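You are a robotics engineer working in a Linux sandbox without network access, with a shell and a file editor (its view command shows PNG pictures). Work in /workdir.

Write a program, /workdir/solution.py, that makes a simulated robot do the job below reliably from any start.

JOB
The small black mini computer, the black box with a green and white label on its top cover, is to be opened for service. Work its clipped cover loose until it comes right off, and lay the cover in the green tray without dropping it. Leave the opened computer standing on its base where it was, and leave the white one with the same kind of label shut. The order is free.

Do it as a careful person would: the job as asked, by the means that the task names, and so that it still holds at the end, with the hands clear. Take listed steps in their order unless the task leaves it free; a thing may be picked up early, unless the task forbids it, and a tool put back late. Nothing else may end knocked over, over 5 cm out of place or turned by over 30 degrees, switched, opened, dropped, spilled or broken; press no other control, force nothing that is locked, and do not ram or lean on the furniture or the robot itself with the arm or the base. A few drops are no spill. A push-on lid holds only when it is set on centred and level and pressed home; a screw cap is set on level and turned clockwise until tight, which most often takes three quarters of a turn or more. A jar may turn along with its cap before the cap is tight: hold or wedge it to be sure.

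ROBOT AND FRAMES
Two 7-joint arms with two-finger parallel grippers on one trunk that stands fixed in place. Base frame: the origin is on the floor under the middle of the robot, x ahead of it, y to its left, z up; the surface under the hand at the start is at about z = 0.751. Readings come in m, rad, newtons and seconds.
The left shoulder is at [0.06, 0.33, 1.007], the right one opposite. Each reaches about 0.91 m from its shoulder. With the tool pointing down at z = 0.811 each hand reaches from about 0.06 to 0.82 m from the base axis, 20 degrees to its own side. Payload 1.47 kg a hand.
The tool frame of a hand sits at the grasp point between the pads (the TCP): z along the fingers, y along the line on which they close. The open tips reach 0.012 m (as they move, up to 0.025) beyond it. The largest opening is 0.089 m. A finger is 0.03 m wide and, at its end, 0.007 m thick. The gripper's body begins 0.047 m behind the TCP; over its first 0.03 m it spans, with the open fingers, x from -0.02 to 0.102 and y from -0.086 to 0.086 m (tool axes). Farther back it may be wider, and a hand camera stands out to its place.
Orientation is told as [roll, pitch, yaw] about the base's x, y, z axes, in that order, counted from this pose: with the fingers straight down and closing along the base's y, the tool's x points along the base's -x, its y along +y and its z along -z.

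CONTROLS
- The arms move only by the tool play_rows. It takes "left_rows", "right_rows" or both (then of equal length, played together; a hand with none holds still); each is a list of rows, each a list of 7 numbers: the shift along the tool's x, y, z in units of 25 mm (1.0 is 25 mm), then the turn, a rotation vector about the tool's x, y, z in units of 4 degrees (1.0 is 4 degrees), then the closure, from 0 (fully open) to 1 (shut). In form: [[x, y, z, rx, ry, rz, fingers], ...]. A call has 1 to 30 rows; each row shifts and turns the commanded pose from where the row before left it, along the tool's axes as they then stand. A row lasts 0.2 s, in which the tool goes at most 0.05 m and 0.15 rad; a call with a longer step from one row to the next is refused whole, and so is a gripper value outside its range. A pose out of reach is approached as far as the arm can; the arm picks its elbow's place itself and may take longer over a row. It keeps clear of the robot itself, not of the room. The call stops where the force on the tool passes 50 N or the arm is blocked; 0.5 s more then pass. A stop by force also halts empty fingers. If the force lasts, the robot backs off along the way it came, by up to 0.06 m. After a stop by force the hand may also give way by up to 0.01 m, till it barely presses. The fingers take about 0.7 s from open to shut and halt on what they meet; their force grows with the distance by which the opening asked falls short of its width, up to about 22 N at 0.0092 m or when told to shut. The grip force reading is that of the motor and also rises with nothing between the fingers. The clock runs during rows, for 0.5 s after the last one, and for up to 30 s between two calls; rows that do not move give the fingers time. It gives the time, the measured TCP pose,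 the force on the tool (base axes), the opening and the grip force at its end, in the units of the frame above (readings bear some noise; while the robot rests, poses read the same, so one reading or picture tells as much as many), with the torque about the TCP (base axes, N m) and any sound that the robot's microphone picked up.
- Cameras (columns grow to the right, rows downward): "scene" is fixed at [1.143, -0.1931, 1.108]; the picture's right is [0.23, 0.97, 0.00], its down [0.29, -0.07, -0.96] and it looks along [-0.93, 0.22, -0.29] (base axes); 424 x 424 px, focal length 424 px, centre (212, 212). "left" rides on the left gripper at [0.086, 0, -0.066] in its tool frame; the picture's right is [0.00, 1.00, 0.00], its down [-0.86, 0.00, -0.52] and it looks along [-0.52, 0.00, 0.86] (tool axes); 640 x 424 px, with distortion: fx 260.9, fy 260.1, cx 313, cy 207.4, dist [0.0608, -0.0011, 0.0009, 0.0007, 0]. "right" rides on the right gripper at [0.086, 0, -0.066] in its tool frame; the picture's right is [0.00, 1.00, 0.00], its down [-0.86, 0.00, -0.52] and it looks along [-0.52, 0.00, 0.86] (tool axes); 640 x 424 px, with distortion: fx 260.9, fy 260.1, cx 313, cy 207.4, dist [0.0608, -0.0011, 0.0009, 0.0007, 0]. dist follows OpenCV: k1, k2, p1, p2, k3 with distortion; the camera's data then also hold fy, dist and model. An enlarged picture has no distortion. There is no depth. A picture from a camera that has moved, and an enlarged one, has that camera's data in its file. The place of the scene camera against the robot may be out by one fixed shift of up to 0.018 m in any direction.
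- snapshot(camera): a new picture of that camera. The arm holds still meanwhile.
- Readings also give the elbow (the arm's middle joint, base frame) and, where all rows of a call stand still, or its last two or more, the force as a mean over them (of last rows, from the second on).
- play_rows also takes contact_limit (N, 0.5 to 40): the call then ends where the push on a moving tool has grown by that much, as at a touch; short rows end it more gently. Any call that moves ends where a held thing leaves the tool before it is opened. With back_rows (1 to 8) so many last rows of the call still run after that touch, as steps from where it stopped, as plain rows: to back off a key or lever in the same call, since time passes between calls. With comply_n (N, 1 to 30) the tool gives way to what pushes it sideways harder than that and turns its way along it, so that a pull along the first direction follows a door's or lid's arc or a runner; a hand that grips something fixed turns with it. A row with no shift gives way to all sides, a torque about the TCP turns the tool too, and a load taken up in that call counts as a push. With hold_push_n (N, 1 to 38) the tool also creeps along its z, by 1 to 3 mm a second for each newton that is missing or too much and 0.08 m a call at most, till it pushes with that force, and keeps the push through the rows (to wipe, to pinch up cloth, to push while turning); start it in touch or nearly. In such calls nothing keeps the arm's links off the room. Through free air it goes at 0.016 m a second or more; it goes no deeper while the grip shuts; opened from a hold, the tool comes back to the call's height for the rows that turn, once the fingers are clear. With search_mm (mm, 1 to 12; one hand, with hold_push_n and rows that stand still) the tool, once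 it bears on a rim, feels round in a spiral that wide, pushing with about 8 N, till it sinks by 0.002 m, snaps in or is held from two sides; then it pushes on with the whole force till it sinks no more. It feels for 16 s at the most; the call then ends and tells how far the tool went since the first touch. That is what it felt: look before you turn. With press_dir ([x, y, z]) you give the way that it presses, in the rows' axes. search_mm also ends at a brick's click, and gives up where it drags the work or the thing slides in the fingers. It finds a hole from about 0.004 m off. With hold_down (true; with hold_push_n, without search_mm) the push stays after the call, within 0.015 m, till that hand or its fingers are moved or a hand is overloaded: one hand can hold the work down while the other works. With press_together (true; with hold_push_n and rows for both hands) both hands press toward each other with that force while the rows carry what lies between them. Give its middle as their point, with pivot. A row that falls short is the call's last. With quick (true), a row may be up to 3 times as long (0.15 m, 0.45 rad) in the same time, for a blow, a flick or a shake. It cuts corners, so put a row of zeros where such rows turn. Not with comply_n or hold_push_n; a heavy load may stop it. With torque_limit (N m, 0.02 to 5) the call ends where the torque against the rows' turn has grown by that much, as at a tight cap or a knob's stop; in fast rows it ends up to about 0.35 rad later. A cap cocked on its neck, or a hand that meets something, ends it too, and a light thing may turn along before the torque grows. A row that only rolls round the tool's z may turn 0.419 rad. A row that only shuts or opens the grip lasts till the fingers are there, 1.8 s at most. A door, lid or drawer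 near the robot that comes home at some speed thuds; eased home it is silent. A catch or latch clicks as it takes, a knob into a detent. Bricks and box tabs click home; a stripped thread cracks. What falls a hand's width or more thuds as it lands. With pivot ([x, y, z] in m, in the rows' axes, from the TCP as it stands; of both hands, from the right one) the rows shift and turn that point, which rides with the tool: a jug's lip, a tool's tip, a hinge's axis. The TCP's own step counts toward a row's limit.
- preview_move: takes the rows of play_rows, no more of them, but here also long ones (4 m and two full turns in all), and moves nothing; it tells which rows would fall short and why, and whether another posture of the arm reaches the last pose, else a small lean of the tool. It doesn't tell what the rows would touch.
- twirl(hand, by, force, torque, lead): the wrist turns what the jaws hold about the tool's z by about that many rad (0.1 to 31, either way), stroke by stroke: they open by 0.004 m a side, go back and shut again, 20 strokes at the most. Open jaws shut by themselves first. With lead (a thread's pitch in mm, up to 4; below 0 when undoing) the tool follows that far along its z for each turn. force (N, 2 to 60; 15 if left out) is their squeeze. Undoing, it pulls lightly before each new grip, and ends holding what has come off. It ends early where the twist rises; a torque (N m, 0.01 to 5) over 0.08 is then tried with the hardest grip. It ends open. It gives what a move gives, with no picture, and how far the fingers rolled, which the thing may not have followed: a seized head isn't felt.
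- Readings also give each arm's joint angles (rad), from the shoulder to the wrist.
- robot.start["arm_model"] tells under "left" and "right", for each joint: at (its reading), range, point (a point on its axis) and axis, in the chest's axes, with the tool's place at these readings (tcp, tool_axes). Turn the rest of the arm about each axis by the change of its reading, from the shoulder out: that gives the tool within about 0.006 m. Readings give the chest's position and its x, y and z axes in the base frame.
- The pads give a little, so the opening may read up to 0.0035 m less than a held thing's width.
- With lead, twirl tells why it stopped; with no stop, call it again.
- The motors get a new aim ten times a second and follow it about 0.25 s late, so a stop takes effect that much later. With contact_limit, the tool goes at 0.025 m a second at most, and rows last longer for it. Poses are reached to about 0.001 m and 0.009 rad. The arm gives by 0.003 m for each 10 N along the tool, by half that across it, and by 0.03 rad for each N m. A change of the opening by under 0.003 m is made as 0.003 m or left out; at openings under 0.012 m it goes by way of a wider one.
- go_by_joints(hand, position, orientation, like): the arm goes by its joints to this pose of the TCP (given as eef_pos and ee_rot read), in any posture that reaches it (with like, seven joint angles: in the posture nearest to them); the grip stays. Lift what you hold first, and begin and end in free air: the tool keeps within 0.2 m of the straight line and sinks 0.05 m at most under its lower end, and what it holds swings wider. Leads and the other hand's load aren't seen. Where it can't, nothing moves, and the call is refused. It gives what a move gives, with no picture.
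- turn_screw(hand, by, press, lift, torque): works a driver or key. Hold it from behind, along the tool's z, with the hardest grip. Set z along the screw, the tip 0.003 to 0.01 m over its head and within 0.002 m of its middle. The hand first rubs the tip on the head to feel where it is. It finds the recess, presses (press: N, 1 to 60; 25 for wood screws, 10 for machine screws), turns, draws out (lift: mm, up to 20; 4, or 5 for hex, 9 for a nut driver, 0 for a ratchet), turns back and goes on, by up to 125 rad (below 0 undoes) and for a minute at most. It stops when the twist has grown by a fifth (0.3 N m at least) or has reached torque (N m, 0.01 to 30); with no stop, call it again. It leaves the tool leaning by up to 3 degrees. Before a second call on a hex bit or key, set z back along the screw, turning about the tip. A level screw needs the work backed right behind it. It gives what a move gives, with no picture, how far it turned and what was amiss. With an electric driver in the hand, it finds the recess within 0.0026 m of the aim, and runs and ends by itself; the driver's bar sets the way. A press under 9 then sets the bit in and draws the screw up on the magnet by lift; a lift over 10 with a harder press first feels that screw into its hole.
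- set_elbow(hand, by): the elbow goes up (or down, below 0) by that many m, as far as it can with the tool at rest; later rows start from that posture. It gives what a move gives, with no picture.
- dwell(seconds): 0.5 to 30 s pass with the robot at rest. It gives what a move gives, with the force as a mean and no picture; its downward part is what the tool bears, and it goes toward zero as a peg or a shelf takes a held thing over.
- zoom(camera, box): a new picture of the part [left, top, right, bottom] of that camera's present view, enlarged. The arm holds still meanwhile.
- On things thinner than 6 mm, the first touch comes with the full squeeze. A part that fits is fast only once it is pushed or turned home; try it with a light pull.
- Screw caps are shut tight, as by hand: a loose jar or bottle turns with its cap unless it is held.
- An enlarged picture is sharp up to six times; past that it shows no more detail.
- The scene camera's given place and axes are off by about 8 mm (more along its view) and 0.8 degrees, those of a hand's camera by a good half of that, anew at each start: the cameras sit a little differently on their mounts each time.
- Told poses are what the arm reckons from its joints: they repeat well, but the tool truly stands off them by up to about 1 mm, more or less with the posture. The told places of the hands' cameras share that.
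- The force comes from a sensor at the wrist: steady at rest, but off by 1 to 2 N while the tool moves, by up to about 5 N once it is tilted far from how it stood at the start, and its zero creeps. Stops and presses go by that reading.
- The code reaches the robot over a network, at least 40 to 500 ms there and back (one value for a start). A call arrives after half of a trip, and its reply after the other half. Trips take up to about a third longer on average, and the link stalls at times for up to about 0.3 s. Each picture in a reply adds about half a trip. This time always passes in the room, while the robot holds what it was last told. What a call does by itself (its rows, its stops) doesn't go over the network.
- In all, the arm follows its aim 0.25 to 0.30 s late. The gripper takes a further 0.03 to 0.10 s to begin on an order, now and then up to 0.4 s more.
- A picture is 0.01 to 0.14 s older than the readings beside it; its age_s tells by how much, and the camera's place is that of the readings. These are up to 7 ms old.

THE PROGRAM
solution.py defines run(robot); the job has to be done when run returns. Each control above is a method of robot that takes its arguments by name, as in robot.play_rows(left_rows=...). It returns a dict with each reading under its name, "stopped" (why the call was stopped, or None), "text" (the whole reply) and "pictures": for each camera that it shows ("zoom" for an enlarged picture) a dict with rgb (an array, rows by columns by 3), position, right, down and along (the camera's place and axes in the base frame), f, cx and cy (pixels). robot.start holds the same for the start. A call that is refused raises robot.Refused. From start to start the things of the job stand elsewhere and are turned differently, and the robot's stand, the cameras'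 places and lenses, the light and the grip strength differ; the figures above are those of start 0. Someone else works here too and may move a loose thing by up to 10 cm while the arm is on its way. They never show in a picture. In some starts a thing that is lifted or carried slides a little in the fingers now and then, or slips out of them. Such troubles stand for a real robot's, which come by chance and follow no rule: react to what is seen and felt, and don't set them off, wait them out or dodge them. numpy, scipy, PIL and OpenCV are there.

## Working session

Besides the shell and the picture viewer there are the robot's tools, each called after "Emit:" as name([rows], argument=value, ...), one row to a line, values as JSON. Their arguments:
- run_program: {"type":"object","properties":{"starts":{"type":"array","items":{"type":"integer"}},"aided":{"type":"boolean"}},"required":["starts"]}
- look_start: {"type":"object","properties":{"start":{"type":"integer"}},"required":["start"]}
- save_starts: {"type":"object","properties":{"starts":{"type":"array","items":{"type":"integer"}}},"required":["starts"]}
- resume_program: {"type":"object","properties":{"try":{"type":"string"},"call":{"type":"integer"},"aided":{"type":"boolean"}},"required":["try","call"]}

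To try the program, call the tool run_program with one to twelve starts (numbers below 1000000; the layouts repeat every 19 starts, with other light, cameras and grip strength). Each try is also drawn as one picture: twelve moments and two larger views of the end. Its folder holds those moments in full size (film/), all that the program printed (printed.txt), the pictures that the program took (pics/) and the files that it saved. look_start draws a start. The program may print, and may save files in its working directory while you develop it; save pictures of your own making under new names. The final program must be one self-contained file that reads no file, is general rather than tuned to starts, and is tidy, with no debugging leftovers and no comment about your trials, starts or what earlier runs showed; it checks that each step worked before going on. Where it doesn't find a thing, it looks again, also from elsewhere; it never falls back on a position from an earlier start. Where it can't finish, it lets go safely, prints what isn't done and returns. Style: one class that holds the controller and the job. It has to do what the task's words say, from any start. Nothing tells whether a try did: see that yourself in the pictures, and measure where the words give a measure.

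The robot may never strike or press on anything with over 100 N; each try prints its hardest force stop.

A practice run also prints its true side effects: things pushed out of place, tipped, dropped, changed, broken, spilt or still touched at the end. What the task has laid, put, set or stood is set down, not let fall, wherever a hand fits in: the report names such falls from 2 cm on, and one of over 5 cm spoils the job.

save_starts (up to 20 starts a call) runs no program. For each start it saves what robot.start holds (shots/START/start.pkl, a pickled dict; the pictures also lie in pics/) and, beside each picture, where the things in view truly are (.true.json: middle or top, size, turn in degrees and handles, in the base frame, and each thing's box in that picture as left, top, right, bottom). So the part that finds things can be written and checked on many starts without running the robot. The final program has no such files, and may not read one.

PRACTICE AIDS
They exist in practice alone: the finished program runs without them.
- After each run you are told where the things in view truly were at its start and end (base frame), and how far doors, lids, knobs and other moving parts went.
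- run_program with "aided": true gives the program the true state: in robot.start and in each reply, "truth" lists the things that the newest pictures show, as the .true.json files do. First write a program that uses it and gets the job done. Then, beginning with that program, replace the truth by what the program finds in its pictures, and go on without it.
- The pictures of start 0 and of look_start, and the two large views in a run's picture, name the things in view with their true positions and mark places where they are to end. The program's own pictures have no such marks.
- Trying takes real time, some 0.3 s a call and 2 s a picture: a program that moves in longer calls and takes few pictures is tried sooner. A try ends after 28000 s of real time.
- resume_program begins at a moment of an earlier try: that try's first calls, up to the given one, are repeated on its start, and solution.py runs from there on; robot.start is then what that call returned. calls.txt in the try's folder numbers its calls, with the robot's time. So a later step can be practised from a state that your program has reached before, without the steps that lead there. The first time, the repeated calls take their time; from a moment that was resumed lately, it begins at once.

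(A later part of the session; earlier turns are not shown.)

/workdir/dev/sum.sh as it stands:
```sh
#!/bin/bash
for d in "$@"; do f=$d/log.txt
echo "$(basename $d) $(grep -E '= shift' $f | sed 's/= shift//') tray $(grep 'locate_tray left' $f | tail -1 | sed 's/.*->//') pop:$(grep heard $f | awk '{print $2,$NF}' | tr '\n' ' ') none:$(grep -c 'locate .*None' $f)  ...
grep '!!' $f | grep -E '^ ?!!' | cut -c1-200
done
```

Emit:
run_program(starts=[20,21,22,23,24,25,26,27,28,29,30,31])

```text
start 20: the program ran to its end; ended at 142 s after 88 calls; force stops 0; side effects: none; picture: runs/019_start20/film.png
truly, at the start (base frame, m): black mini computer middle [0.632, 0.17, 0.762], turned 0.0 degrees; black computer lid middle [0.632, 0.17, 0.774], turned 0.0 degrees; green dice tray top [0.476, -0.23, 0.753], turned 32.0 degrees; water can cap middle [0.472, 0.401, 0.926], turned 21.0 degrees; water can middle [0.472, 0.401, 0.841], turned 21.0 degrees; bare miner board fan middle [0.593, 0.263, 0.779], turned to 0.0 degrees (shut 0.0, open 360.0); small heat-tinted plate middle [0.527, 0.226, 0.753], turned -30.0 degrees; blued backup plate middle [0.544, 0.266, 0.753], turned 8.0 degrees; square blank backup plate middle [0.542, 0.306, 0.753], turned 8.0 degrees; bare miner board middle [0.614, 0.263, 0.769], turned 13.0 degrees; green dice tray middle [0.476, -0.23, 0.765], turned -58.0 degrees; green stick miner middle [0.554, 0.161, 0.759], turned 0.0 degrees; black server memory card middle [0.59, 0.17, 0.755], turned -90.0 degrees; white chip card middle [0.588, 0.352, 0.751], turned 9.0 degrees; white computer lid middle [0.58, 0.077, 0.774], turned 3.0 degrees; cased miner fan middle [0.689, 0.306, 0.784], turned to 0.0 degrees (shut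 0.0, open 360.0)
truly, at the end (base frame, m): black mini computer middle [0.632, 0.169, 0.762], turned 0.0 degrees; black computer lid middle [0.476, -0.228, 0.757], turned -54.0 degrees; green dice tray top [0.476, -0.23, 0.753], turned 32.0 degrees; node power button middle [0.654, 0.008, 0.771], slid to -0.0 (shut 0.0, open 0.001); spare backup plate middle [0.686, -0.111, 0.755], turned 4.0 degrees; grey plate tray middle [0.71, -0.135, 0.757], turned 0.0 degrees; grey node computer middle [0.713, 0.058, 0.772], turned -2.0 degrees; spare backup plate middle [0.686, -0.159, 0.755], turned 0.0 degrees; white computer lid middle [0.58, 0.077, 0.774], turned 3.0 degrees; white mini computer middle [0.58, 0.077, 0.762], turned 3.0 degrees; bench dust brush middle [0.615, -0.2, 0.766], turned 90.0 degrees; spare backup plate middle [0.734, -0.159, 0.755], turned 2.0 degrees; spare washer middle [0.679, -0.234, 0.754], turned 51.0 degrees; steel punching block middle [0.82, -0.12, 0.761], turned 0.0 degrees; spare washer middle [0.71, -0.234, 0.754], turned 68.0 degrees; green stick miner middle [0.554, 0.161, 0.759], turned 0.0 degrees
truly, parts that move: bare miner board fan turns from 0 (shut) to 360 (open) degrees: 0 at the start, 0 to 0 on the way, 0 at the end; cased miner fan turns from 0 (shut) to 360 (open) degrees: 0 at the start, 0 to 0 on the way, 0 at the end; miner board reset button slides from 0 (shut) to 0 (open) mm: -0 at the start, -0 to -0 on the way, -0 at the end; miner board page button slides from 0 (shut) to 0 (open) mm: -0 at the start, -0 to -0 on the way, -0 at the end; node power button slides from 0 (shut) to 1 (open) mm: -0 at the start, -0 to -0 on the way, -0 at the end
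Done: take the cover off
Done: lay the cover in the tray
Done: set the opened computer back
Done: clear the hands

start 21: the program ran to its end; ended at 154 s after 90 calls; force stops 0; side effects: none; picture: runs/019_start21/film.png
truly, at the start (base frame, m): black mini computer middle [0.632, 0.17, 0.762], turned 0.0 degrees; black computer lid middle [0.632, 0.17, 0.774], turned 0.0 degrees; green dice tray top [0.476, -0.162, 0.753], turned -9.0 degrees; water can cap middle [0.472, 0.401, 0.926], turned 21.0 degrees; green dice tray middle [0.476, -0.162, 0.765], turned -99.0 degrees; water can middle [0.472, 0.401, 0.841], turned 21.0 degrees; small heat-tinted plate middle [0.527, 0.226, 0.753], turned -30.0 degrees; bench dust brush middle [0.615, -0.2, 0.766], turned 90.0 degrees; green stick miner middle [0.554, 0.161, 0.759], turned 0.0 degrees; bare miner board fan middle [0.593, 0.263, 0.779], turned to 0.0 degrees (shut 0.0, open 360.0); blued backup plate middle [0.544, 0.266, 0.753], turned 8.0 degrees; white computer lid middle [0.58, 0.077, 0.774], turned 3.0 degrees; square blank backup plate middle [0.542, 0.306, 0.753], turned 8.0 degrees; bare miner board middle [0.614, 0.263, 0.769], turned 13.0 degrees; white mini computer middle [0.58, 0.077, 0.762], turned 3.0 degrees; spare backup plate middle [0.686, -0.159, 0.755], turned 0.0 degrees
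truly, at the end (base frame, m): black mini computer middle [0.631, 0.17, 0.762], turned 0.0 degrees; black computer lid middle [0.475, -0.16, 0.757], turned -50.0 degrees; green dice tray top [0.476, -0.162, 0.753], turned -9.0 degrees; node power button middle [0.654, 0.008, 0.771], slid to -0.0 (shut 0.0, open 0.001); spare backup plate middle [0.686, -0.111, 0.755], turned 4.0 degrees; grey plate tray middle [0.71, -0.135, 0.757], turned 0.0 degrees; grey node computer middle [0.713, 0.058, 0.772], turned -2.0 degrees; spare backup plate middle [0.686, -0.159, 0.755], turned 0.0 degrees; white computer lid middle [0.58, 0.077, 0.774], turned 3.0 degrees; white mini computer middle [0.58, 0.077, 0.762], turned 3.0 degrees; bench dust brush middle [0.615, -0.2, 0.766], turned 90.0 degrees; spare backup plate middle [0.734, -0.159, 0.755], turned 2.0 degrees; steel punching block middle [0.82, -0.12, 0.761], turned 0.0 degrees; green dice tray middle [0.476, -0.162, 0.765], turned -99.0 degrees; green stick miner middle [0.554, 0.161, 0.759], turned 0.0 degrees; yellow washer tray middle [0.71, -0.25, 0.757], turned 0.0 degrees
truly, parts that move: bare miner board fan turns from 0 (shut) to 360 (open) degrees: 0 at the start, 0 to 0 on the way, 0 at the end; cased miner fan turns from 0 (shut) to 360 (open) degrees: 0 at the start, 0 to 0 on the way, 0 at the end; miner board reset button slides from 0 (shut) to 0 (open) mm: -0 at the start, -0 to -0 on the way, -0 at the end; miner board page button slides from 0 (shut) to 0 (open) mm: -0 at the start, -0 to -0 on the way, -0 at the end; node power button slides from 0 (shut) to 1 (open) mm: -0 at the start, -0 to -0 on the way, -0 at the end
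Done: take the cover off
Done: lay the cover in the tray
Done: set the opened computer back
Done: clear the hands

start 22: the program ran to its end; ended at 164 s after 88 calls; force stops 0; side effects: none; picture: runs/019_start22/film.png
truly, at the start (base frame, m): black mini computer middle [0.683, 0.219, 0.762], turned 0.0 degrees; black computer lid middle [0.683, 0.219, 0.774], turned 0.0 degrees; green dice tray top [0.53, -0.148, 0.753], turned -136.0 degrees; water can cap middle [0.523, 0.451, 0.926], turned 21.0 degrees; water can middle [0.523, 0.451, 0.841], turned 21.0 degrees; small heat-tinted plate middle [0.577, 0.276, 0.753], turned -30.0 degrees; blued backup plate middle [0.594, 0.315, 0.753], turned 8.0 degrees; green dice tray middle [0.53, -0.148, 0.765], turned 134.0 degrees; green stick miner middle [0.604, 0.211, 0.759], turned 0.0 degrees; bare miner board fan middle [0.643, 0.313, 0.779], turned to 0.0 degrees (shut 0.0, open 360.0); square blank backup plate middle [0.592, 0.356, 0.753], turned 8.0 degrees; black server memory card middle [0.64, 0.219, 0.755], turned -90.0 degrees; bare miner board middle [0.664, 0.313, 0.769], turned 13.0 degrees; red server memory card middle [0.588, 0.124, 0.755], turned -87.0 degrees; white computer lid middle [0.63, 0.127, 0.774], turned 3.0 degrees; white mini computer middle [0.63, 0.127, 0.762], turned 3.0 degrees
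truly, at the end (base frame, m): black mini computer middle [0.681, 0.219, 0.762], turned -1.0 degrees; black computer lid middle [0.531, -0.151, 0.757], turned -45.0 degrees; green dice tray top [0.53, -0.148, 0.753], turned -136.0 degrees; node power button middle [0.704, 0.058, 0.771], slid to -0.0 (shut 0.0, open 0.001); spare backup plate middle [0.736, -0.061, 0.755], turned 4.0 degrees; grey plate tray middle [0.76, -0.085, 0.757], turned 0.0 degrees; spare backup plate middle [0.736, -0.109, 0.755], turned 0.0 degrees; grey node computer middle [0.763, 0.107, 0.772], turned -2.0 degrees; spare backup plate middle [0.784, -0.109, 0.755], turned 2.0 degrees; white computer lid middle [0.63, 0.127, 0.774], turned 3.0 degrees; bench dust brush middle [0.665, -0.15, 0.766], turned 90.0 degrees; white mini computer middle [0.63, 0.127, 0.762], turned 3.0 degrees; spare washer middle [0.729, -0.184, 0.754], turned 51.0 degrees; steel punching block middle [0.87, -0.07, 0.761], turned 0.0 degrees; spare washer middle [0.76, -0.184, 0.754], turned 68.0 degrees; spare washer middle [0.791, -0.184, 0.754], turned 85.0 degrees
truly, parts that move: bare miner board fan turns from 0 (shut) to 360 (open) degrees: 0 at the start, 0 to 0 on the way, 0 at the end; cased miner fan turns from 0 (shut) to 360 (open) degrees: 0 at the start, 0 to 0 on the way, 0 at the end; miner board reset button slides from 0 (shut) to 0 (open) mm: -0 at the start, -0 to -0 on the way, -0 at the end; miner board page button slides from 0 (shut) to 0 (open) mm: -0 at the start, -0 to -0 on the way, -0 at the end; node power button slides from 0 (shut) to 1 (open) mm: -0 at the start, -0 to -0 on the way, -0 at the end
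Done: take the cover off
Done: lay the cover in the tray
Done: set the opened computer back
Done: clear the hands

start 23: the program ran to its end; ended at 153 s after 88 calls; force stops 0; side effects: none; picture: runs/019_start23/film.png
truly, at the start (base frame, m): black mini computer middle [0.583, 0.169, 0.762], turned 0.0 degrees; black computer lid middle [0.583, 0.169, 0.774], turned 0.0 degrees; green dice tray top [0.422, -0.161, 0.753], turned 159.0 degrees; water can cap middle [0.423, 0.401, 0.926], turned 21.0 degrees; green dice tray middle [0.422, -0.161, 0.765], turned 69.0 degrees; water can middle [0.423, 0.401, 0.841], turned 21.0 degrees; bench dust brush middle [0.565, -0.2, 0.766], turned 90.0 degrees; cased miner fan middle [0.639, 0.305, 0.784], turned to 0.0 degrees (shut 0.0, open 360.0); bare miner board fan middle [0.543, 0.263, 0.779], turned to 0.0 degrees (shut 0.0, open 360.0); white computer lid middle [0.53, 0.077, 0.774], turned 3.0 degrees; node power button middle [0.604, 0.008, 0.771], slid to -0.0 (shut 0.0, open 0.001); red server memory card middle [0.488, 0.074, 0.755], turned -87.0 degrees; bare miner board middle [0.564, 0.263, 0.769], turned 13.0 degrees; white mini computer middle [0.53, 0.077, 0.762], turned 3.0 degrees; spare backup plate middle [0.636, -0.111, 0.755], turned 4.0 degrees; white chip card middle [0.538, 0.352, 0.751], turned 9.0 degrees
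truly, at the end (base frame, m): black mini computer middle [0.581, 0.169, 0.762], turned 0.0 degrees; black computer lid middle [0.419, -0.159, 0.757], turned -54.0 degrees; node power button middle [0.604, 0.008, 0.771], slid to -0.0 (shut 0.0, open 0.001); spare backup plate middle [0.636, -0.111, 0.755], turned 4.0 degrees; grey node computer middle [0.663, 0.057, 0.772], turned -2.0 degrees; grey plate tray middle [0.66, -0.135, 0.757], turned 0.0 degrees; white computer lid middle [0.53, 0.077, 0.774], turned 3.0 degrees; spare backup plate middle [0.636, -0.159, 0.755], turned 0.0 degrees; white mini computer middle [0.53, 0.077, 0.762], turned 3.0 degrees; spare backup plate middle [0.684, -0.159, 0.755], turned 2.0 degrees; bench dust brush middle [0.565, -0.2, 0.766], turned 90.0 degrees; steel punching block middle [0.77, -0.12, 0.761], turned 0.0 degrees; spare washer middle [0.629, -0.234, 0.754], turned 51.0 degrees; green stick miner middle [0.504, 0.161, 0.759], turned 0.0 degrees; spare washer middle [0.66, -0.234, 0.754], turned 68.0 degrees; green dice tray middle [0.422, -0.161, 0.765], turned 69.0 degrees
truly, parts that move: cased miner fan turns from 0 (shut) to 360 (open) degrees: 0 at the start, 0 to 0 on the way, 0 at the end; bare miner board fan turns from 0 (shut) to 360 (open) degrees: 0 at the start, 0 to 0 on the way, 0 at the end; node power button slides from 0 (shut) to 1 (open) mm: -0 at the start, -0 to -0 on the way, -0 at the end; miner board reset button slides from 0 (shut) to 0 (open) mm: -0 at the start, -0 to -0 on the way, -0 at the end; miner board page button slides from 0 (shut) to 0 (open) mm: -0 at the start, -0 to -0 on the way, -0 at the end
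Done: take the cover off
Done: lay the cover in the tray
Done: set the opened computer back
Done: clear the hands

start 24: the program ran to its end; ended at 170 s after 88 calls; force stops 0; side effects: none; picture: runs/019_start24/film.png
truly, at the start (base frame, m): black mini computer middle [0.632, 0.22, 0.762], turned 0.0 degrees; black computer lid middle [0.632, 0.22, 0.774], turned 0.0 degrees; green dice tray top [0.479, -0.155, 0.753], turned 117.0 degrees; water can cap middle [0.472, 0.451, 0.926], turned 21.0 degrees; green dice tray middle [0.479, -0.155, 0.765], turned 27.0 degrees; water can middle [0.472, 0.451, 0.841], turned 21.0 degrees; bench dust brush middle [0.615, -0.15, 0.766], turned 90.0 degrees; red server memory card middle [0.538, 0.125, 0.755], turned -87.0 degrees; white computer lid middle [0.58, 0.127, 0.774], turned 3.0 degrees; node power button middle [0.654, 0.058, 0.771], slid to -0.0 (shut 0.0, open 0.001); spare backup plate middle [0.686, -0.061, 0.755], turned 4.0 degrees; bare miner board fan middle [0.593, 0.313, 0.779], turned to 0.0 degrees (shut 0.0, open 360.0); small heat-tinted plate middle [0.527, 0.276, 0.753], turned -30.0 degrees; spare backup plate middle [0.686, -0.109, 0.755], turned 0.0 degrees; blued backup plate middle [0.544, 0.316, 0.753], turned 8.0 degrees; square blank backup plate middle [0.542, 0.356, 0.753], turned 8.0 degrees
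truly, at the end (base frame, m): black mini computer middle [0.633, 0.219, 0.762], turned 0.0 degrees; black computer lid middle [0.476, -0.153, 0.757], turned -48.0 degrees; green dice tray top [0.479, -0.155, 0.753], turned 117.0 degrees; node power button middle [0.654, 0.058, 0.771], slid to -0.0 (shut 0.0, open 0.001); spare backup plate middle [0.686, -0.061, 0.755], turned 4.0 degrees; grey plate tray middle [0.71, -0.085, 0.757], turned 0.0 degrees; grey node computer middle [0.713, 0.108, 0.772], turned -2.0 degrees; spare backup plate middle [0.686, -0.109, 0.755], turned 0.0 degrees; white computer lid middle [0.58, 0.127, 0.774], turned 3.0 degrees; spare backup plate middle [0.734, -0.109, 0.755], turned 2.0 degrees; white mini computer middle [0.58, 0.127, 0.762], turned 3.0 degrees; bench dust brush middle [0.615, -0.15, 0.766], turned 90.0 degrees; steel punching block middle [0.82, -0.07, 0.761], turned 0.0 degrees; spare washer middle [0.679, -0.184, 0.754], turned 51.0 degrees; spare washer middle [0.71, -0.184, 0.754], turned 68.0 degrees; spare washer middle [0.741, -0.184, 0.754], turned 85.0 degrees
truly, parts that move: node power button slides from 0 (shut) to 1 (open) mm: -0 at the start, -0 to -0 on the way, -0 at the end; bare miner board fan turns from 0 (shut) to 360 (open) degrees: 0 at the start, 0 to 0 on the way, 0 at the end; cased miner fan turns from 0 (shut) to 360 (open) degrees: 0 at the start, 0 to 0 on the way, 0 at the end; miner board reset button slides from 0 (shut) to 0 (open) mm: -0 at the start, -0 to -0 on the way, -0 at the end; miner board page button slides from 0 (shut) to 0 (open) mm: -0 at the start, -0 to -0 on the way, -0 at the end
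Done: take the cover off
Done: lay the cover in the tray
Done: set the opened computer back
Done: clear the hands

start 25: the program ran to its end; ended at 145 s after 88 calls; force stops 0; side effects: none; picture: runs/019_start25/film.png
truly, at the start (base frame, m): black mini computer middle [0.632, 0.12, 0.762], turned 0.0 degrees; black computer lid middle [0.632, 0.12, 0.774], turned 0.0 degrees; green dice tray top [0.472, -0.229, 0.753], turned 19.0 degrees; water can cap middle [0.472, 0.351, 0.926], turned 21.0 degrees; water can middle [0.472, 0.351, 0.841], turned 21.0 degrees; bare miner board fan middle [0.593, 0.213, 0.779], turned to 0.0 degrees (shut 0.0, open 360.0); green dice tray middle [0.472, -0.229, 0.765], turned -71.0 degrees; blued backup plate middle [0.544, 0.216, 0.753], turned 8.0 degrees; small heat-tinted plate middle [0.527, 0.176, 0.753], turned -30.0 degrees; square blank backup plate middle [0.542, 0.256, 0.753], turned 8.0 degrees; bare miner board middle [0.614, 0.213, 0.769], turned 13.0 degrees; bench dust brush middle [0.615, -0.25, 0.766], turned 90.0 degrees; green stick miner middle [0.554, 0.111, 0.759], turned 0.0 degrees; black server memory card middle [0.59, 0.12, 0.755], turned -90.0 degrees; white chip card middle [0.588, 0.302, 0.751], turned 9.0 degrees; cased miner fan middle [0.689, 0.256, 0.784], turned to 0.0 degrees (shut 0.0, open 360.0)
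truly, at the end (base frame, m): black mini computer middle [0.632, 0.119, 0.762], turned 0.0 degrees; black computer lid middle [0.469, -0.227, 0.757], turned -54.0 degrees; green dice tray top [0.472, -0.23, 0.753], turned 19.0 degrees; node power button middle [0.654, -0.042, 0.771], slid to -0.0 (shut 0.0, open 0.001); spare backup plate middle [0.686, -0.161, 0.755], turned 4.0 degrees; white computer lid middle [0.58, 0.027, 0.774], turned 3.0 degrees; grey node computer middle [0.713, 0.008, 0.772], turned -2.0 degrees; white mini computer middle [0.58, 0.027, 0.762], turned 3.0 degrees; grey plate tray middle [0.71, -0.185, 0.757], turned 0.0 degrees; spare backup plate middle [0.686, -0.209, 0.755], turned 0.0 degrees; bench dust brush middle [0.615, -0.25, 0.766], turned 90.0 degrees; spare backup plate middle [0.734, -0.209, 0.755], turned 2.0 degrees; water can cap middle [0.472, 0.351, 0.926], turned 21.0 degrees; green stick miner middle [0.554, 0.111, 0.759], turned 0.0 degrees; spare washer middle [0.679, -0.284, 0.754], turned 51.0 degrees; green dice tray middle [0.472, -0.23, 0.765], turned -71.0 degrees
truly, parts that move: bare miner board fan turns from 0 (shut) to 360 (open) degrees: 0 at the start, 0 to 0 on the way, 0 at the end; cased miner fan turns from 0 (shut) to 360 (open) degrees: 0 at the start, 0 to 0 on the way, 0 at the end; node power button slides from 0 (shut) to 1 (open) mm: -0 at the start, -0 to -0 on the way, -0 at the end; miner board reset button slides from 0 (shut) to 0 (open) mm: -0 at the start, -0 to -0 on the way, -0 at the end; miner board page button slides from 0 (shut) to 0 (open) mm: -0 at the start, -0 to -0 on the way, -0 at the end
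Done: take the cover off
Done: lay the cover in the tray
Done: set the opened computer back
Done: clear the hands

start 26: the program ran to its end; ended at 143 s after 88 calls; force stops 0; side effects: none; picture: runs/019_start26/film.png
truly, at the start (base frame, m): black mini computer middle [0.682, 0.17, 0.762], turned 0.0 degrees; black computer lid middle [0.682, 0.17, 0.774], turned 0.0 degrees; green dice tray top [0.536, -0.21, 0.753], turned 96.0 degrees; water can cap middle [0.522, 0.401, 0.926], turned 21.0 degrees; water can middle [0.522, 0.401, 0.841], turned 21.0 degrees; green dice tray middle [0.536, -0.21, 0.765], turned 6.0 degrees; small heat-tinted plate middle [0.577, 0.226, 0.753], turned -30.0 degrees; blued backup plate middle [0.594, 0.266, 0.753], turned 8.0 degrees; bench dust brush middle [0.665, -0.2, 0.766], turned 90.0 degrees; square blank backup plate middle [0.592, 0.306, 0.753], turned 8.0 degrees; bare miner board fan middle [0.643, 0.263, 0.779], turned to 0.0 degrees (shut 0.0, open 360.0); bare miner board middle [0.664, 0.264, 0.769], turned 13.0 degrees; green stick miner middle [0.604, 0.161, 0.759], turned 0.0 degrees; white chip card middle [0.638, 0.352, 0.751], turned 9.0 degrees; white computer lid middle [0.63, 0.077, 0.774], turned 3.0 degrees; white mini computer middle [0.63, 0.077, 0.762], turned 3.0 degrees
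truly, at the end (base frame, m): black mini computer middle [0.681, 0.169, 0.762], turned 0.0 degrees; black computer lid middle [0.536, -0.209, 0.757], turned -49.0 degrees; green dice tray top [0.536, -0.21, 0.753], turned 96.0 degrees; node power button middle [0.704, 0.009, 0.771], slid to -0.0 (shut 0.0, open 0.001); spare backup plate middle [0.736, -0.111, 0.755], turned 4.0 degrees; grey plate tray middle [0.76, -0.135, 0.757], turned 0.0 degrees; spare backup plate middle [0.736, -0.159, 0.755], turned 0.0 degrees; white computer lid middle [0.63, 0.077, 0.774], turned 3.0 degrees; grey node computer middle [0.763, 0.058, 0.772], turned -2.0 degrees; white mini computer middle [0.63, 0.077, 0.762], turned 3.0 degrees; bench dust brush middle [0.665, -0.2, 0.766], turned 90.0 degrees; spare backup plate middle [0.784, -0.159, 0.755], turned 2.0 degrees; spare washer middle [0.729, -0.234, 0.754], turned 51.0 degrees; steel punching block middle [0.87, -0.12, 0.761], turned 0.0 degrees; spare washer middle [0.76, -0.234, 0.754], turned 68.0 degrees; green stick miner middle [0.604, 0.161, 0.759], turned 0.0 degrees
truly, parts that move: bare miner board fan turns from 0 (shut) to 360 (open) degrees: 0 at the start, 0 to 0 on the way, 0 at the end; cased miner fan turns from 0 (shut) to 360 (open) degrees: 0 at the start, 0 to 0 on the way, 0 at the end; miner board reset button slides from 0 (shut) to 0 (open) mm: -0 at the start, -0 to -0 on the way, -0 at the end; miner board page button slides from 0 (shut) to 0 (open) mm: -0 at the start, -0 to -0 on the way, -0 at the end; node power button slides from 0 (shut) to 1 (open) mm: -0 at the start, -0 to -0 on the way, -0 at the end
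Done: take the cover off
Done: lay the cover in the tray
Done: set the opened computer back
Done: clear the hands

start 27: the program ran to its end; ended at 159 s after 88 calls; force stops 0; side effects: none; picture: runs/019_start27/film.png
truly, at the start (base frame, m): black mini computer middle [0.632, 0.22, 0.762], turned 0.0 degrees; black computer lid middle [0.632, 0.22, 0.774], turned 0.0 degrees; green dice tray top [0.499, -0.178, 0.753], turned 176.0 degrees; water can cap middle [0.472, 0.451, 0.926], turned 21.0 degrees; small heat-tinted plate middle [0.527, 0.276, 0.753], turned -30.0 degrees; blued backup plate middle [0.544, 0.316, 0.753], turned 8.0 degrees; bare miner board fan middle [0.593, 0.313, 0.779], turned to 0.0 degrees (shut 0.0, open 360.0); water can middle [0.472, 0.451, 0.841], turned 21.0 degrees; green stick miner middle [0.554, 0.211, 0.759], turned 0.0 degrees; square blank backup plate middle [0.542, 0.356, 0.753], turned 8.0 degrees; black server memory card middle [0.59, 0.22, 0.755], turned -90.0 degrees; bare miner board middle [0.614, 0.313, 0.769], turned 13.0 degrees; white computer lid middle [0.58, 0.127, 0.774], turned 3.0 degrees; red server memory card middle [0.538, 0.125, 0.755], turned -87.0 degrees; white mini computer middle [0.58, 0.127, 0.762], turned 3.0 degrees; white chip card middle [0.588, 0.402, 0.751], turned 9.0 degrees
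truly, at the end (base frame, m): black mini computer middle [0.632, 0.219, 0.762], turned -1.0 degrees; node power button middle [0.654, 0.058, 0.771], slid to -0.0 (shut 0.0, open 0.001); spare backup plate middle [0.686, -0.061, 0.755], turned 4.0 degrees; grey plate tray middle [0.71, -0.085, 0.757], turned 0.0 degrees; grey node computer middle [0.713, 0.108, 0.772], turned -2.0 degrees; spare backup plate middle [0.686, -0.109, 0.755], turned 0.0 degrees; white computer lid middle [0.58, 0.127, 0.774], turned 3.0 degrees; spare backup plate middle [0.734, -0.109, 0.755], turned 2.0 degrees; white mini computer middle [0.58, 0.127, 0.762], turned 3.0 degrees; bench dust brush middle [0.615, -0.15, 0.766], turned 90.0 degrees; steel punching block middle [0.82, -0.07, 0.761], turned 0.0 degrees; spare washer middle [0.679, -0.184, 0.754], turned 51.0 degrees; spare washer middle [0.71, -0.184, 0.754], turned 68.0 degrees; spare washer middle [0.741, -0.184, 0.754], turned 85.0 degrees; yellow washer tray middle [0.71, -0.2, 0.757], turned 0.0 degrees; automatic centre punch middle [0.817, -0.145, 0.758], turned 0.0 degrees
truly, parts that move: bare miner board fan turns from 0 (shut) to 360 (open) degrees: 0 at the start, 0 to 0 on the way, 0 at the end; cased miner fan turns from 0 (shut) to 360 (open) degrees: 0 at the start, 0 to 0 on the way, 0 at the end; miner board reset button slides from 0 (shut) to 0 (open) mm: -0 at the start, -0 to -0 on the way, -0 at the end; miner board page button slides from 0 (shut) to 0 (open) mm: -0 at the start, -0 to -0 on the way, -0 at the end; node power button slides from 0 (shut) to 1 (open) mm: -0 at the start, -0 to -0 on the way, -0 at the end
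Done: take the cover off
Done: lay the cover in the tray
Done: set the opened computer back
Done: clear the hands

start 28: the program ran to its end; ended at 145 s after 88 calls; force stops 0; side effects: none; picture: runs/019_start28/film.png
truly, at the start (base frame, m): black mini computer middle [0.632, 0.12, 0.762], turned 0.0 degrees; black computer lid middle [0.632, 0.12, 0.774], turned 0.0 degrees; green dice tray top [0.477, -0.24, 0.753], turned 121.0 degrees; water can cap middle [0.472, 0.351, 0.926], turned 21.0 degrees; green dice tray middle [0.477, -0.24, 0.765], turned 31.0 degrees; water can middle [0.472, 0.351, 0.841], turned 21.0 degrees; small heat-tinted plate middle [0.527, 0.176, 0.753], turned -30.0 degrees; blued backup plate middle [0.544, 0.216, 0.753], turned 8.0 degrees; bare miner board fan middle [0.593, 0.213, 0.779], turned to 0.0 degrees (shut 0.0, open 360.0); green stick miner middle [0.554, 0.111, 0.759], turned 0.0 degrees; square blank backup plate middle [0.542, 0.256, 0.753], turned 8.0 degrees; bare miner board middle [0.614, 0.213, 0.769], turned 13.0 degrees; bench dust brush middle [0.615, -0.25, 0.766], turned 90.0 degrees; white computer lid middle [0.58, 0.027, 0.774], turned 3.0 degrees; red server memory card middle [0.538, 0.025, 0.755], turned -87.0 degrees; white chip card middle [0.588, 0.302, 0.751], turned 9.0 degrees
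truly, at the end (base frame, m): black mini computer middle [0.632, 0.119, 0.762], turned 0.0 degrees; black computer lid middle [0.477, -0.243, 0.757], turned -54.0 degrees; node power button middle [0.654, -0.042, 0.771], slid to -0.0 (shut 0.0, open 0.001); spare backup plate middle [0.686, -0.161, 0.755], turned 4.0 degrees; white computer lid middle [0.58, 0.027, 0.774], turned 3.0 degrees; grey node computer middle [0.713, 0.008, 0.772], turned -2.0 degrees; white mini computer middle [0.58, 0.027, 0.762], turned 3.0 degrees; grey plate tray middle [0.71, -0.185, 0.757], turned 0.0 degrees; spare backup plate middle [0.686, -0.209, 0.755], turned 0.0 degrees; bench dust brush middle [0.615, -0.25, 0.766], turned 90.0 degrees; spare backup plate middle [0.734, -0.209, 0.755], turned 2.0 degrees; green stick miner middle [0.554, 0.111, 0.759], turned 0.0 degrees; spare washer middle [0.679, -0.284, 0.754], turned 51.0 degrees; green dice tray middle [0.477, -0.24, 0.765], turned 31.0 degrees; steel punching block middle [0.82, -0.17, 0.761], turned 0.0 degrees; black server memory card middle [0.589, 0.119, 0.755], turned -90.0 degrees
truly, parts that move: bare miner board fan turns from 0 (shut) to 360 (open) degrees: 0 at the start, 0 to 0 on the way, 0 at the end; cased miner fan turns from 0 (shut) to 360 (open) degrees: 0 at the start, 0 to 0 on the way, 0 at the end; miner board reset button slides from 0 (shut) to 0 (open) mm: -0 at the start, -0 to -0 on the way, -0 at the end; miner board page button slides from 0 (shut) to 0 (open) mm: -0 at the start, -0 to -0 on the way, -0 at the end; node power button slides from 0 (shut) to 1 (open) mm: -0 at the start, -0 to -0 on the way, -0 at the end
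Done: take the cover off
Done: lay the cover in the tray
Done: set the opened computer back
Done: clear the hands

start 29: the program ran to its end; ended at 159 s after 88 calls; force stops 0; side effects: none; picture: runs/019_start29/film.png
truly, at the start (base frame, m): black mini computer middle [0.632, 0.17, 0.762], turned 0.0 degrees; black computer lid middle [0.632, 0.17, 0.774], turned 0.0 degrees; green dice tray top [0.473, -0.191, 0.753], turned 25.0 degrees; water can cap middle [0.472, 0.401, 0.926], turned 21.0 degrees; green dice tray middle [0.473, -0.191, 0.765], turned -65.0 degrees; water can middle [0.472, 0.401, 0.841], turned 21.0 degrees; small heat-tinted plate middle [0.527, 0.226, 0.753], turned -30.0 degrees; bench dust brush middle [0.615, -0.2, 0.766], turned 90.0 degrees; blued backup plate middle [0.544, 0.266, 0.753], turned 8.0 degrees; bare miner board fan middle [0.593, 0.263, 0.779], turned to 0.0 degrees (shut 0.0, open 360.0); square blank backup plate middle [0.542, 0.306, 0.753], turned 8.0 degrees; green stick miner middle [0.554, 0.161, 0.759], turned 0.0 degrees; bare miner board middle [0.614, 0.263, 0.769], turned 13.0 degrees; white computer lid middle [0.58, 0.077, 0.774], turned 3.0 degrees; white chip card middle [0.588, 0.352, 0.751], turned 9.0 degrees; white mini computer middle [0.58, 0.077, 0.762], turned 3.0 degrees
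truly, at the end (base frame, m): black mini computer middle [0.63, 0.17, 0.762], turned 0.0 degrees; black computer lid middle [0.469, -0.189, 0.757], turned -52.0 degrees; green dice tray top [0.473, -0.191, 0.753], turned 25.0 degrees; node power button middle [0.654, 0.008, 0.771], slid to -0.0 (shut 0.0, open 0.001); spare backup plate middle [0.686, -0.111, 0.755], turned 4.0 degrees; grey plate tray middle [0.71, -0.135, 0.757], turned 0.0 degrees; grey node computer middle [0.713, 0.058, 0.772], turned -2.0 degrees; spare backup plate middle [0.686, -0.159, 0.755], turned 0.0 degrees; white computer lid middle [0.58, 0.077, 0.774], turned 3.0 degrees; white mini computer middle [0.58, 0.077, 0.762], turned 3.0 degrees; bench dust brush middle [0.615, -0.2, 0.766], turned 90.0 degrees; spare backup plate middle [0.734, -0.159, 0.755], turned 2.0 degrees; spare washer middle [0.679, -0.234, 0.754], turned 51.0 degrees; steel punching block middle [0.82, -0.12, 0.761], turned 0.0 degrees; spare washer middle [0.71, -0.234, 0.754], turned 68.0 degrees; green stick miner middle [0.554, 0.161, 0.759], turned 0.0 degrees
truly, parts that move: bare miner board fan turns from 0 (shut) to 360 (open) degrees: 0 at the start, 0 to 0 on the way, 0 at the end; cased miner fan turns from 0 (shut) to 360 (open) degrees: 0 at the start, 0 to 0 on the way, 0 at the end; miner board reset button slides from 0 (shut) to 0 (open) mm: -0 at the start, -0 to -0 on the way, -0 at the end; miner board page button slides from 0 (shut) to 0 (open) mm: -0 at the start, -0 to -0 on the way, -0 at the end; node power button slides from 0 (shut) to 1 (open) mm: -0 at the start, -0 to -0 on the way, -0 at the end
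Done: take the cover off
Done: lay the cover in the tray
Done: set the opened computer back
Done: clear the hands

start 30: the program ran to its end; ended at 134 s after 88 calls; force stops 0; side effects: none; picture: runs/019_start30/film.png
truly, at the start (base frame, m): black mini computer middle [0.633, 0.219, 0.762], turned 0.0 degrees; black computer lid middle [0.633, 0.219, 0.774], turned 0.0 degrees; green dice tray top [0.491, -0.136, 0.753], turned 4.0 degrees; water can cap middle [0.473, 0.451, 0.926], turned 21.0 degrees; water can middle [0.473, 0.451, 0.841], turned 21.0 degrees; small heat-tinted plate middle [0.527, 0.276, 0.753], turned -30.0 degrees; green dice tray middle [0.491, -0.136, 0.765], turned -86.0 degrees; green stick miner middle [0.554, 0.211, 0.759], turned 0.0 degrees; blued backup plate middle [0.544, 0.315, 0.753], turned 8.0 degrees; bare miner board fan middle [0.593, 0.313, 0.779], turned to 0.0 degrees (shut 0.0, open 360.0); square blank backup plate middle [0.542, 0.356, 0.753], turned 8.0 degrees; white computer lid middle [0.58, 0.127, 0.774], turned 3.0 degrees; bare miner board middle [0.614, 0.313, 0.769], turned 13.0 degrees; white mini computer middle [0.58, 0.127, 0.762], turned 3.0 degrees; bench dust brush middle [0.615, -0.15, 0.766], turned 90.0 degrees; white chip card middle [0.588, 0.402, 0.751], turned 9.0 degrees
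truly, at the end (base frame, m): black mini computer middle [0.63, 0.22, 0.762], turned 0.0 degrees; black computer lid middle [0.49, -0.136, 0.757], turned -48.0 degrees; node power button middle [0.654, 0.058, 0.771], slid to -0.0 (shut 0.0, open 0.001); spare backup plate middle [0.686, -0.061, 0.755], turned 4.0 degrees; grey plate tray middle [0.71, -0.085, 0.757], turned 0.0 degrees; grey node computer middle [0.713, 0.107, 0.772], turned -2.0 degrees; spare backup plate middle [0.686, -0.109, 0.755], turned 0.0 degrees; white computer lid middle [0.58, 0.127, 0.774], turned 3.0 degrees; spare backup plate middle [0.734, -0.109, 0.755], turned 2.0 degrees; white mini computer middle [0.58, 0.127, 0.762], turned 3.0 degrees; bench dust brush middle [0.615, -0.15, 0.766], turned 90.0 degrees; steel punching block middle [0.82, -0.07, 0.761], turned 0.0 degrees; green dice tray middle [0.491, -0.137, 0.765], turned -85.0 degrees; yellow washer tray middle [0.71, -0.2, 0.757], turned 0.0 degrees; green stick miner middle [0.554, 0.211, 0.759], turned 0.0 degrees; laminated guide board middle [0.843, 0.12, 0.752], turned 0.0 degrees
truly, parts that move: bare miner board fan turns from 0 (shut) to 360 (open) degrees: 0 at the start, 0 to 0 on the way, 0 at the end; cased miner fan turns from 0 (shut) to 360 (open) degrees: 0 at the start, 0 to 0 on the way, 0 at the end; miner board reset button slides from 0 (shut) to 0 (open) mm: -0 at the start, -0 to -0 on the way, -0 at the end; miner board page button slides from 0 (shut) to 0 (open) mm: -0 at the start, -0 to -0 on the way, -0 at the end; node power button slides from 0 (shut) to 1 (open) mm: -0 at the start, -0 to -0 on the way, -0 at the end
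Done: take the cover off
Done: lay the cover in the tray
Done: set the opened computer back
Done: clear the hands

start 31: the program ran to its end; ended at 133 s after 88 calls; force stops 0; side effects: none; picture: runs/019_start31/film.png
truly, at the start (base frame, m): black mini computer middle [0.582, 0.12, 0.762], turned 0.0 degrees; black computer lid middle [0.582, 0.12, 0.774], turned 0.0 degrees; green dice tray top [0.428, -0.223, 0.753], turned -138.0 degrees; water can cap middle [0.422, 0.351, 0.926], turned 21.0 degrees; bare miner board fan middle [0.543, 0.213, 0.779], turned to 0.0 degrees (shut 0.0, open 360.0); small heat-tinted plate middle [0.477, 0.176, 0.753], turned -30.0 degrees; green stick miner middle [0.504, 0.111, 0.759], turned 0.0 degrees; water can middle [0.422, 0.351, 0.841], turned 21.0 degrees; blued backup plate middle [0.494, 0.216, 0.753], turned 8.0 degrees; bare miner board middle [0.564, 0.213, 0.769], turned 13.0 degrees; white computer lid middle [0.53, 0.027, 0.774], turned 3.0 degrees; square blank backup plate middle [0.492, 0.256, 0.753], turned 8.0 degrees; red server memory card middle [0.488, 0.025, 0.755], turned -87.0 degrees; white mini computer middle [0.53, 0.027, 0.762], turned 3.0 degrees; green dice tray middle [0.428, -0.223, 0.765], turned 132.0 degrees; white chip card middle [0.538, 0.302, 0.751], turned 9.0 degrees
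truly, at the end (base frame, m): black mini computer middle [0.581, 0.12, 0.762], turned 0.0 degrees; black computer lid middle [0.43, -0.223, 0.757], turned -57.0 degrees; node power button middle [0.604, -0.042, 0.771], slid to -0.0 (shut 0.0, open 0.001); spare backup plate middle [0.636, -0.161, 0.755], turned 4.0 degrees; white computer lid middle [0.53, 0.027, 0.774], turned 3.0 degrees; grey node computer middle [0.663, 0.008, 0.772], turned -2.0 degrees; white mini computer middle [0.53, 0.027, 0.762], turned 3.0 degrees; grey plate tray middle [0.66, -0.185, 0.757], turned 0.0 degrees; spare backup plate middle [0.636, -0.209, 0.755], turned 0.0 degrees; bench dust brush middle [0.565, -0.25, 0.766], turned 90.0 degrees; water can cap middle [0.422, 0.351, 0.926], turned 21.0 degrees; green stick miner middle [0.504, 0.111, 0.759], turned 0.0 degrees; green dice tray middle [0.428, -0.223, 0.765], turned 132.0 degrees; steel punching block middle [0.77, -0.17, 0.761], turned 0.0 degrees; black server memory card middle [0.539, 0.12, 0.755], turned -90.0 degrees; laminated guide board middle [0.793, 0.02, 0.752], turned 0.0 degrees
truly, parts that move: bare miner board fan turns from 0 (shut) to 360 (open) degrees: 0 at the start, 0 to 0 on the way, 0 at the end; cased miner fan turns from 0 (shut) to 360 (open) degrees: 0 at the start, 0 to 0 on the way, 0 at the end; miner board reset button slides from 0 (shut) to 0 (open) mm: -0 at the start, -0 to -0 on the way, -0 at the end; miner board page button slides from 0 (shut) to 0 (open) mm: -0 at the start, -0 to -0 on the way, -0 at the end; node power button slides from 0 (shut) to 1 (open) mm: -0 at the start, -0 to -0 on the way, -0 at the end
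Done: take the cover off
Done: lay the cover in the tray
Done: set the opened computer back
Done: clear the hands
```

View /workdir/runs/019_start27/film.png

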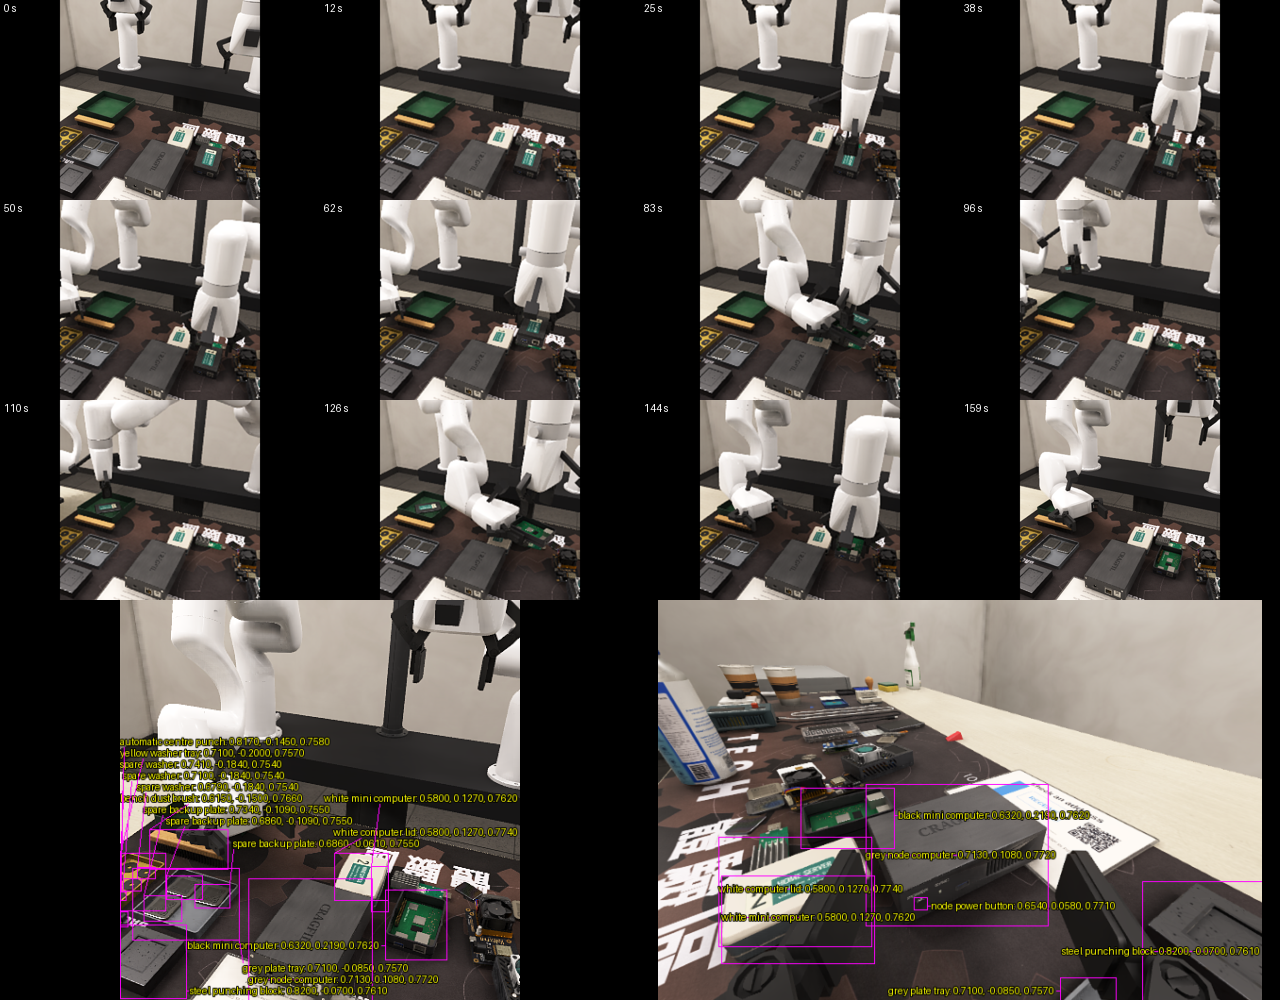

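```bash
cd /workdir && dev/sum.sh runs/019_* | cut -c1-260; grep -E 'locate cover|locate_tray' runs/019_start27/log.txt | tail -4 | cut -c1-160
```

```text
019_start20   [-0.0014  0.0003 -0.0053] desk 0.7506 tray  [ 0.4765 -0.228 ]  pop:left pop  none:0 c:0.81 b:0.65 swing:34.4200 36.7998 /6 seen: -0/11 -1/12 -1/12 -0/12 -0/12 -16/9 -17/9 -16/9 
019_start21   [ 0.0074  0.0022 -0.0129] desk 0.7504 tray  [ 0.475  -0.1605]  pop:left pop  none:0 c:0.82 b:0.66 swing:23.4597 26.9330 /6 seen: -0/12 -0/12 -1/12 -1/12 -1/13 -17/10 -17/10 -17/9 
019_start22   [-0.0036 -0.0025  0.0106] desk 0.7508 tray  [ 0.5314 -0.1506]  pop:left pop  none:0 c:0.84 b:0.61 swing:24.9321 28.0152 /6 seen: -1/11 -0/12 -1/12 -1/11 -2/13 -16/9 -16/9 -17/10 
019_start23   [-0.0017 -0.005   0.0009] desk 0.7500 tray  [ 0.418 -0.159]  pop:left pop  none:0 c:0.75 b:0.58 swing:24.5754 28.6072 /6 seen: -1/10 -1/10 -1/10 -1/10 -1/11 -16/9 -16/8 -16/9 
019_start24   [-0.0013 -0.0026  0.0051] desk 0.7503 tray  [ 0.475 -0.153]  pop:left pop  none:0 c:0.82 b:0.64 swing:27.6688 30.0379 /6 seen: 0/13 -1/12 -0/13 -0/12 0/12 -17/9 -17/8 -17/10 
019_start25   [-0.0001  0.0038  0.0038] desk 0.7507 tray  [ 0.4705 -0.228 ]  pop:left pop  none:0 c:0.80 b:0.67 swing:29.5024 32.6274 /6 seen: -0/11 -1/11 -1/11 0/11 -1/12 -16/9 -16/9 -16/9 
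019_start26   [-0.001   0.0074  0.0021] desk 0.7506 tray  [ 0.535  -0.2085]  pop:left pop  none:0 c:0.82 b:0.69 swing:28.7838 31.4412 /6 seen: 1/10 1/10 1/10 1/10 0/10 -17/9 -17/8 -17/8 
019_start27   [ 0.001  -0.0035 -0.0001] desk 0.7507 tray  [ 0.499  -0.1785]  pop:left pop  none:0 c:0.82 b:0.61 swing:29.0114 33.1893 /6 seen: -0/10 -0/10 -0/11 -0/10 -2/13 -18/9 -18/9 -17/9 
019_start28   [-0.0024  0.0012  0.0011] desk 0.7507 tray  [ 0.478 -0.244]  pop:left pop  none:0 c:0.85 b:0.67 swing:30.8519 34.5397 /6 seen: -2/11 -2/11 -2/11 -2/11 -2/13 -17/9 -17/9 -17/10 
019_start29   [ 0.0018 -0.0015  0.0002] desk 0.7502 tray  [ 0.47  -0.191]  pop:left pop  none:0 c:0.84 b:0.64 swing:27.8026 31.5528 /6 seen: 2/10 1/11 1/10 2/10 1/11 -16/10 -17/10 -16/10 
019_start30   [ 0.0014 -0.0015 -0.0005] desk 0.7498 tray  [ 0.49  -0.135]  pop:left pop  none:0 c:0.82 b:0.62 swing:24.2982 27.3526 /6 seen: 0/12 0/12 0/13 -0/12 -0/13 -17/9 -17/9 -17/9 
019_start31   [-0.0087  0.0029  0.006 ] desk 0.7509 tray  [ 0.43  -0.225]  pop:left pop  none:0 c:0.84 b:0.67 swing:29.8451 34.4803 /6 seen: -1/11 -1/11 -2/11 -1/11 -2/12 -18/10 -18/10 -18/9 
  locate_tray left [ 0.502  -0.1725] 0.1200 -> [ 0.499  -0.1785] 
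   locate cover <0.4798 -0.1470 0.9113 h-48.6 t0.2> 0.0300 -> <0.4799 -0.1461 0.9111 h-48.2 t0.4> 0.86
   locate cover <0.4999 -0.1784 0.8289 h-49.0 t0.2> 0.0300 -> <0.4985 -0.1770 0.8263 h-48.6 t0.4> 0.84
   locate cover <0.4990 -0.1785 0.7597 h-49.2 t0.0> 0.1200 -> <0.4976 -0.1775 0.7607 h-48.9 t0.5> 0.90
```

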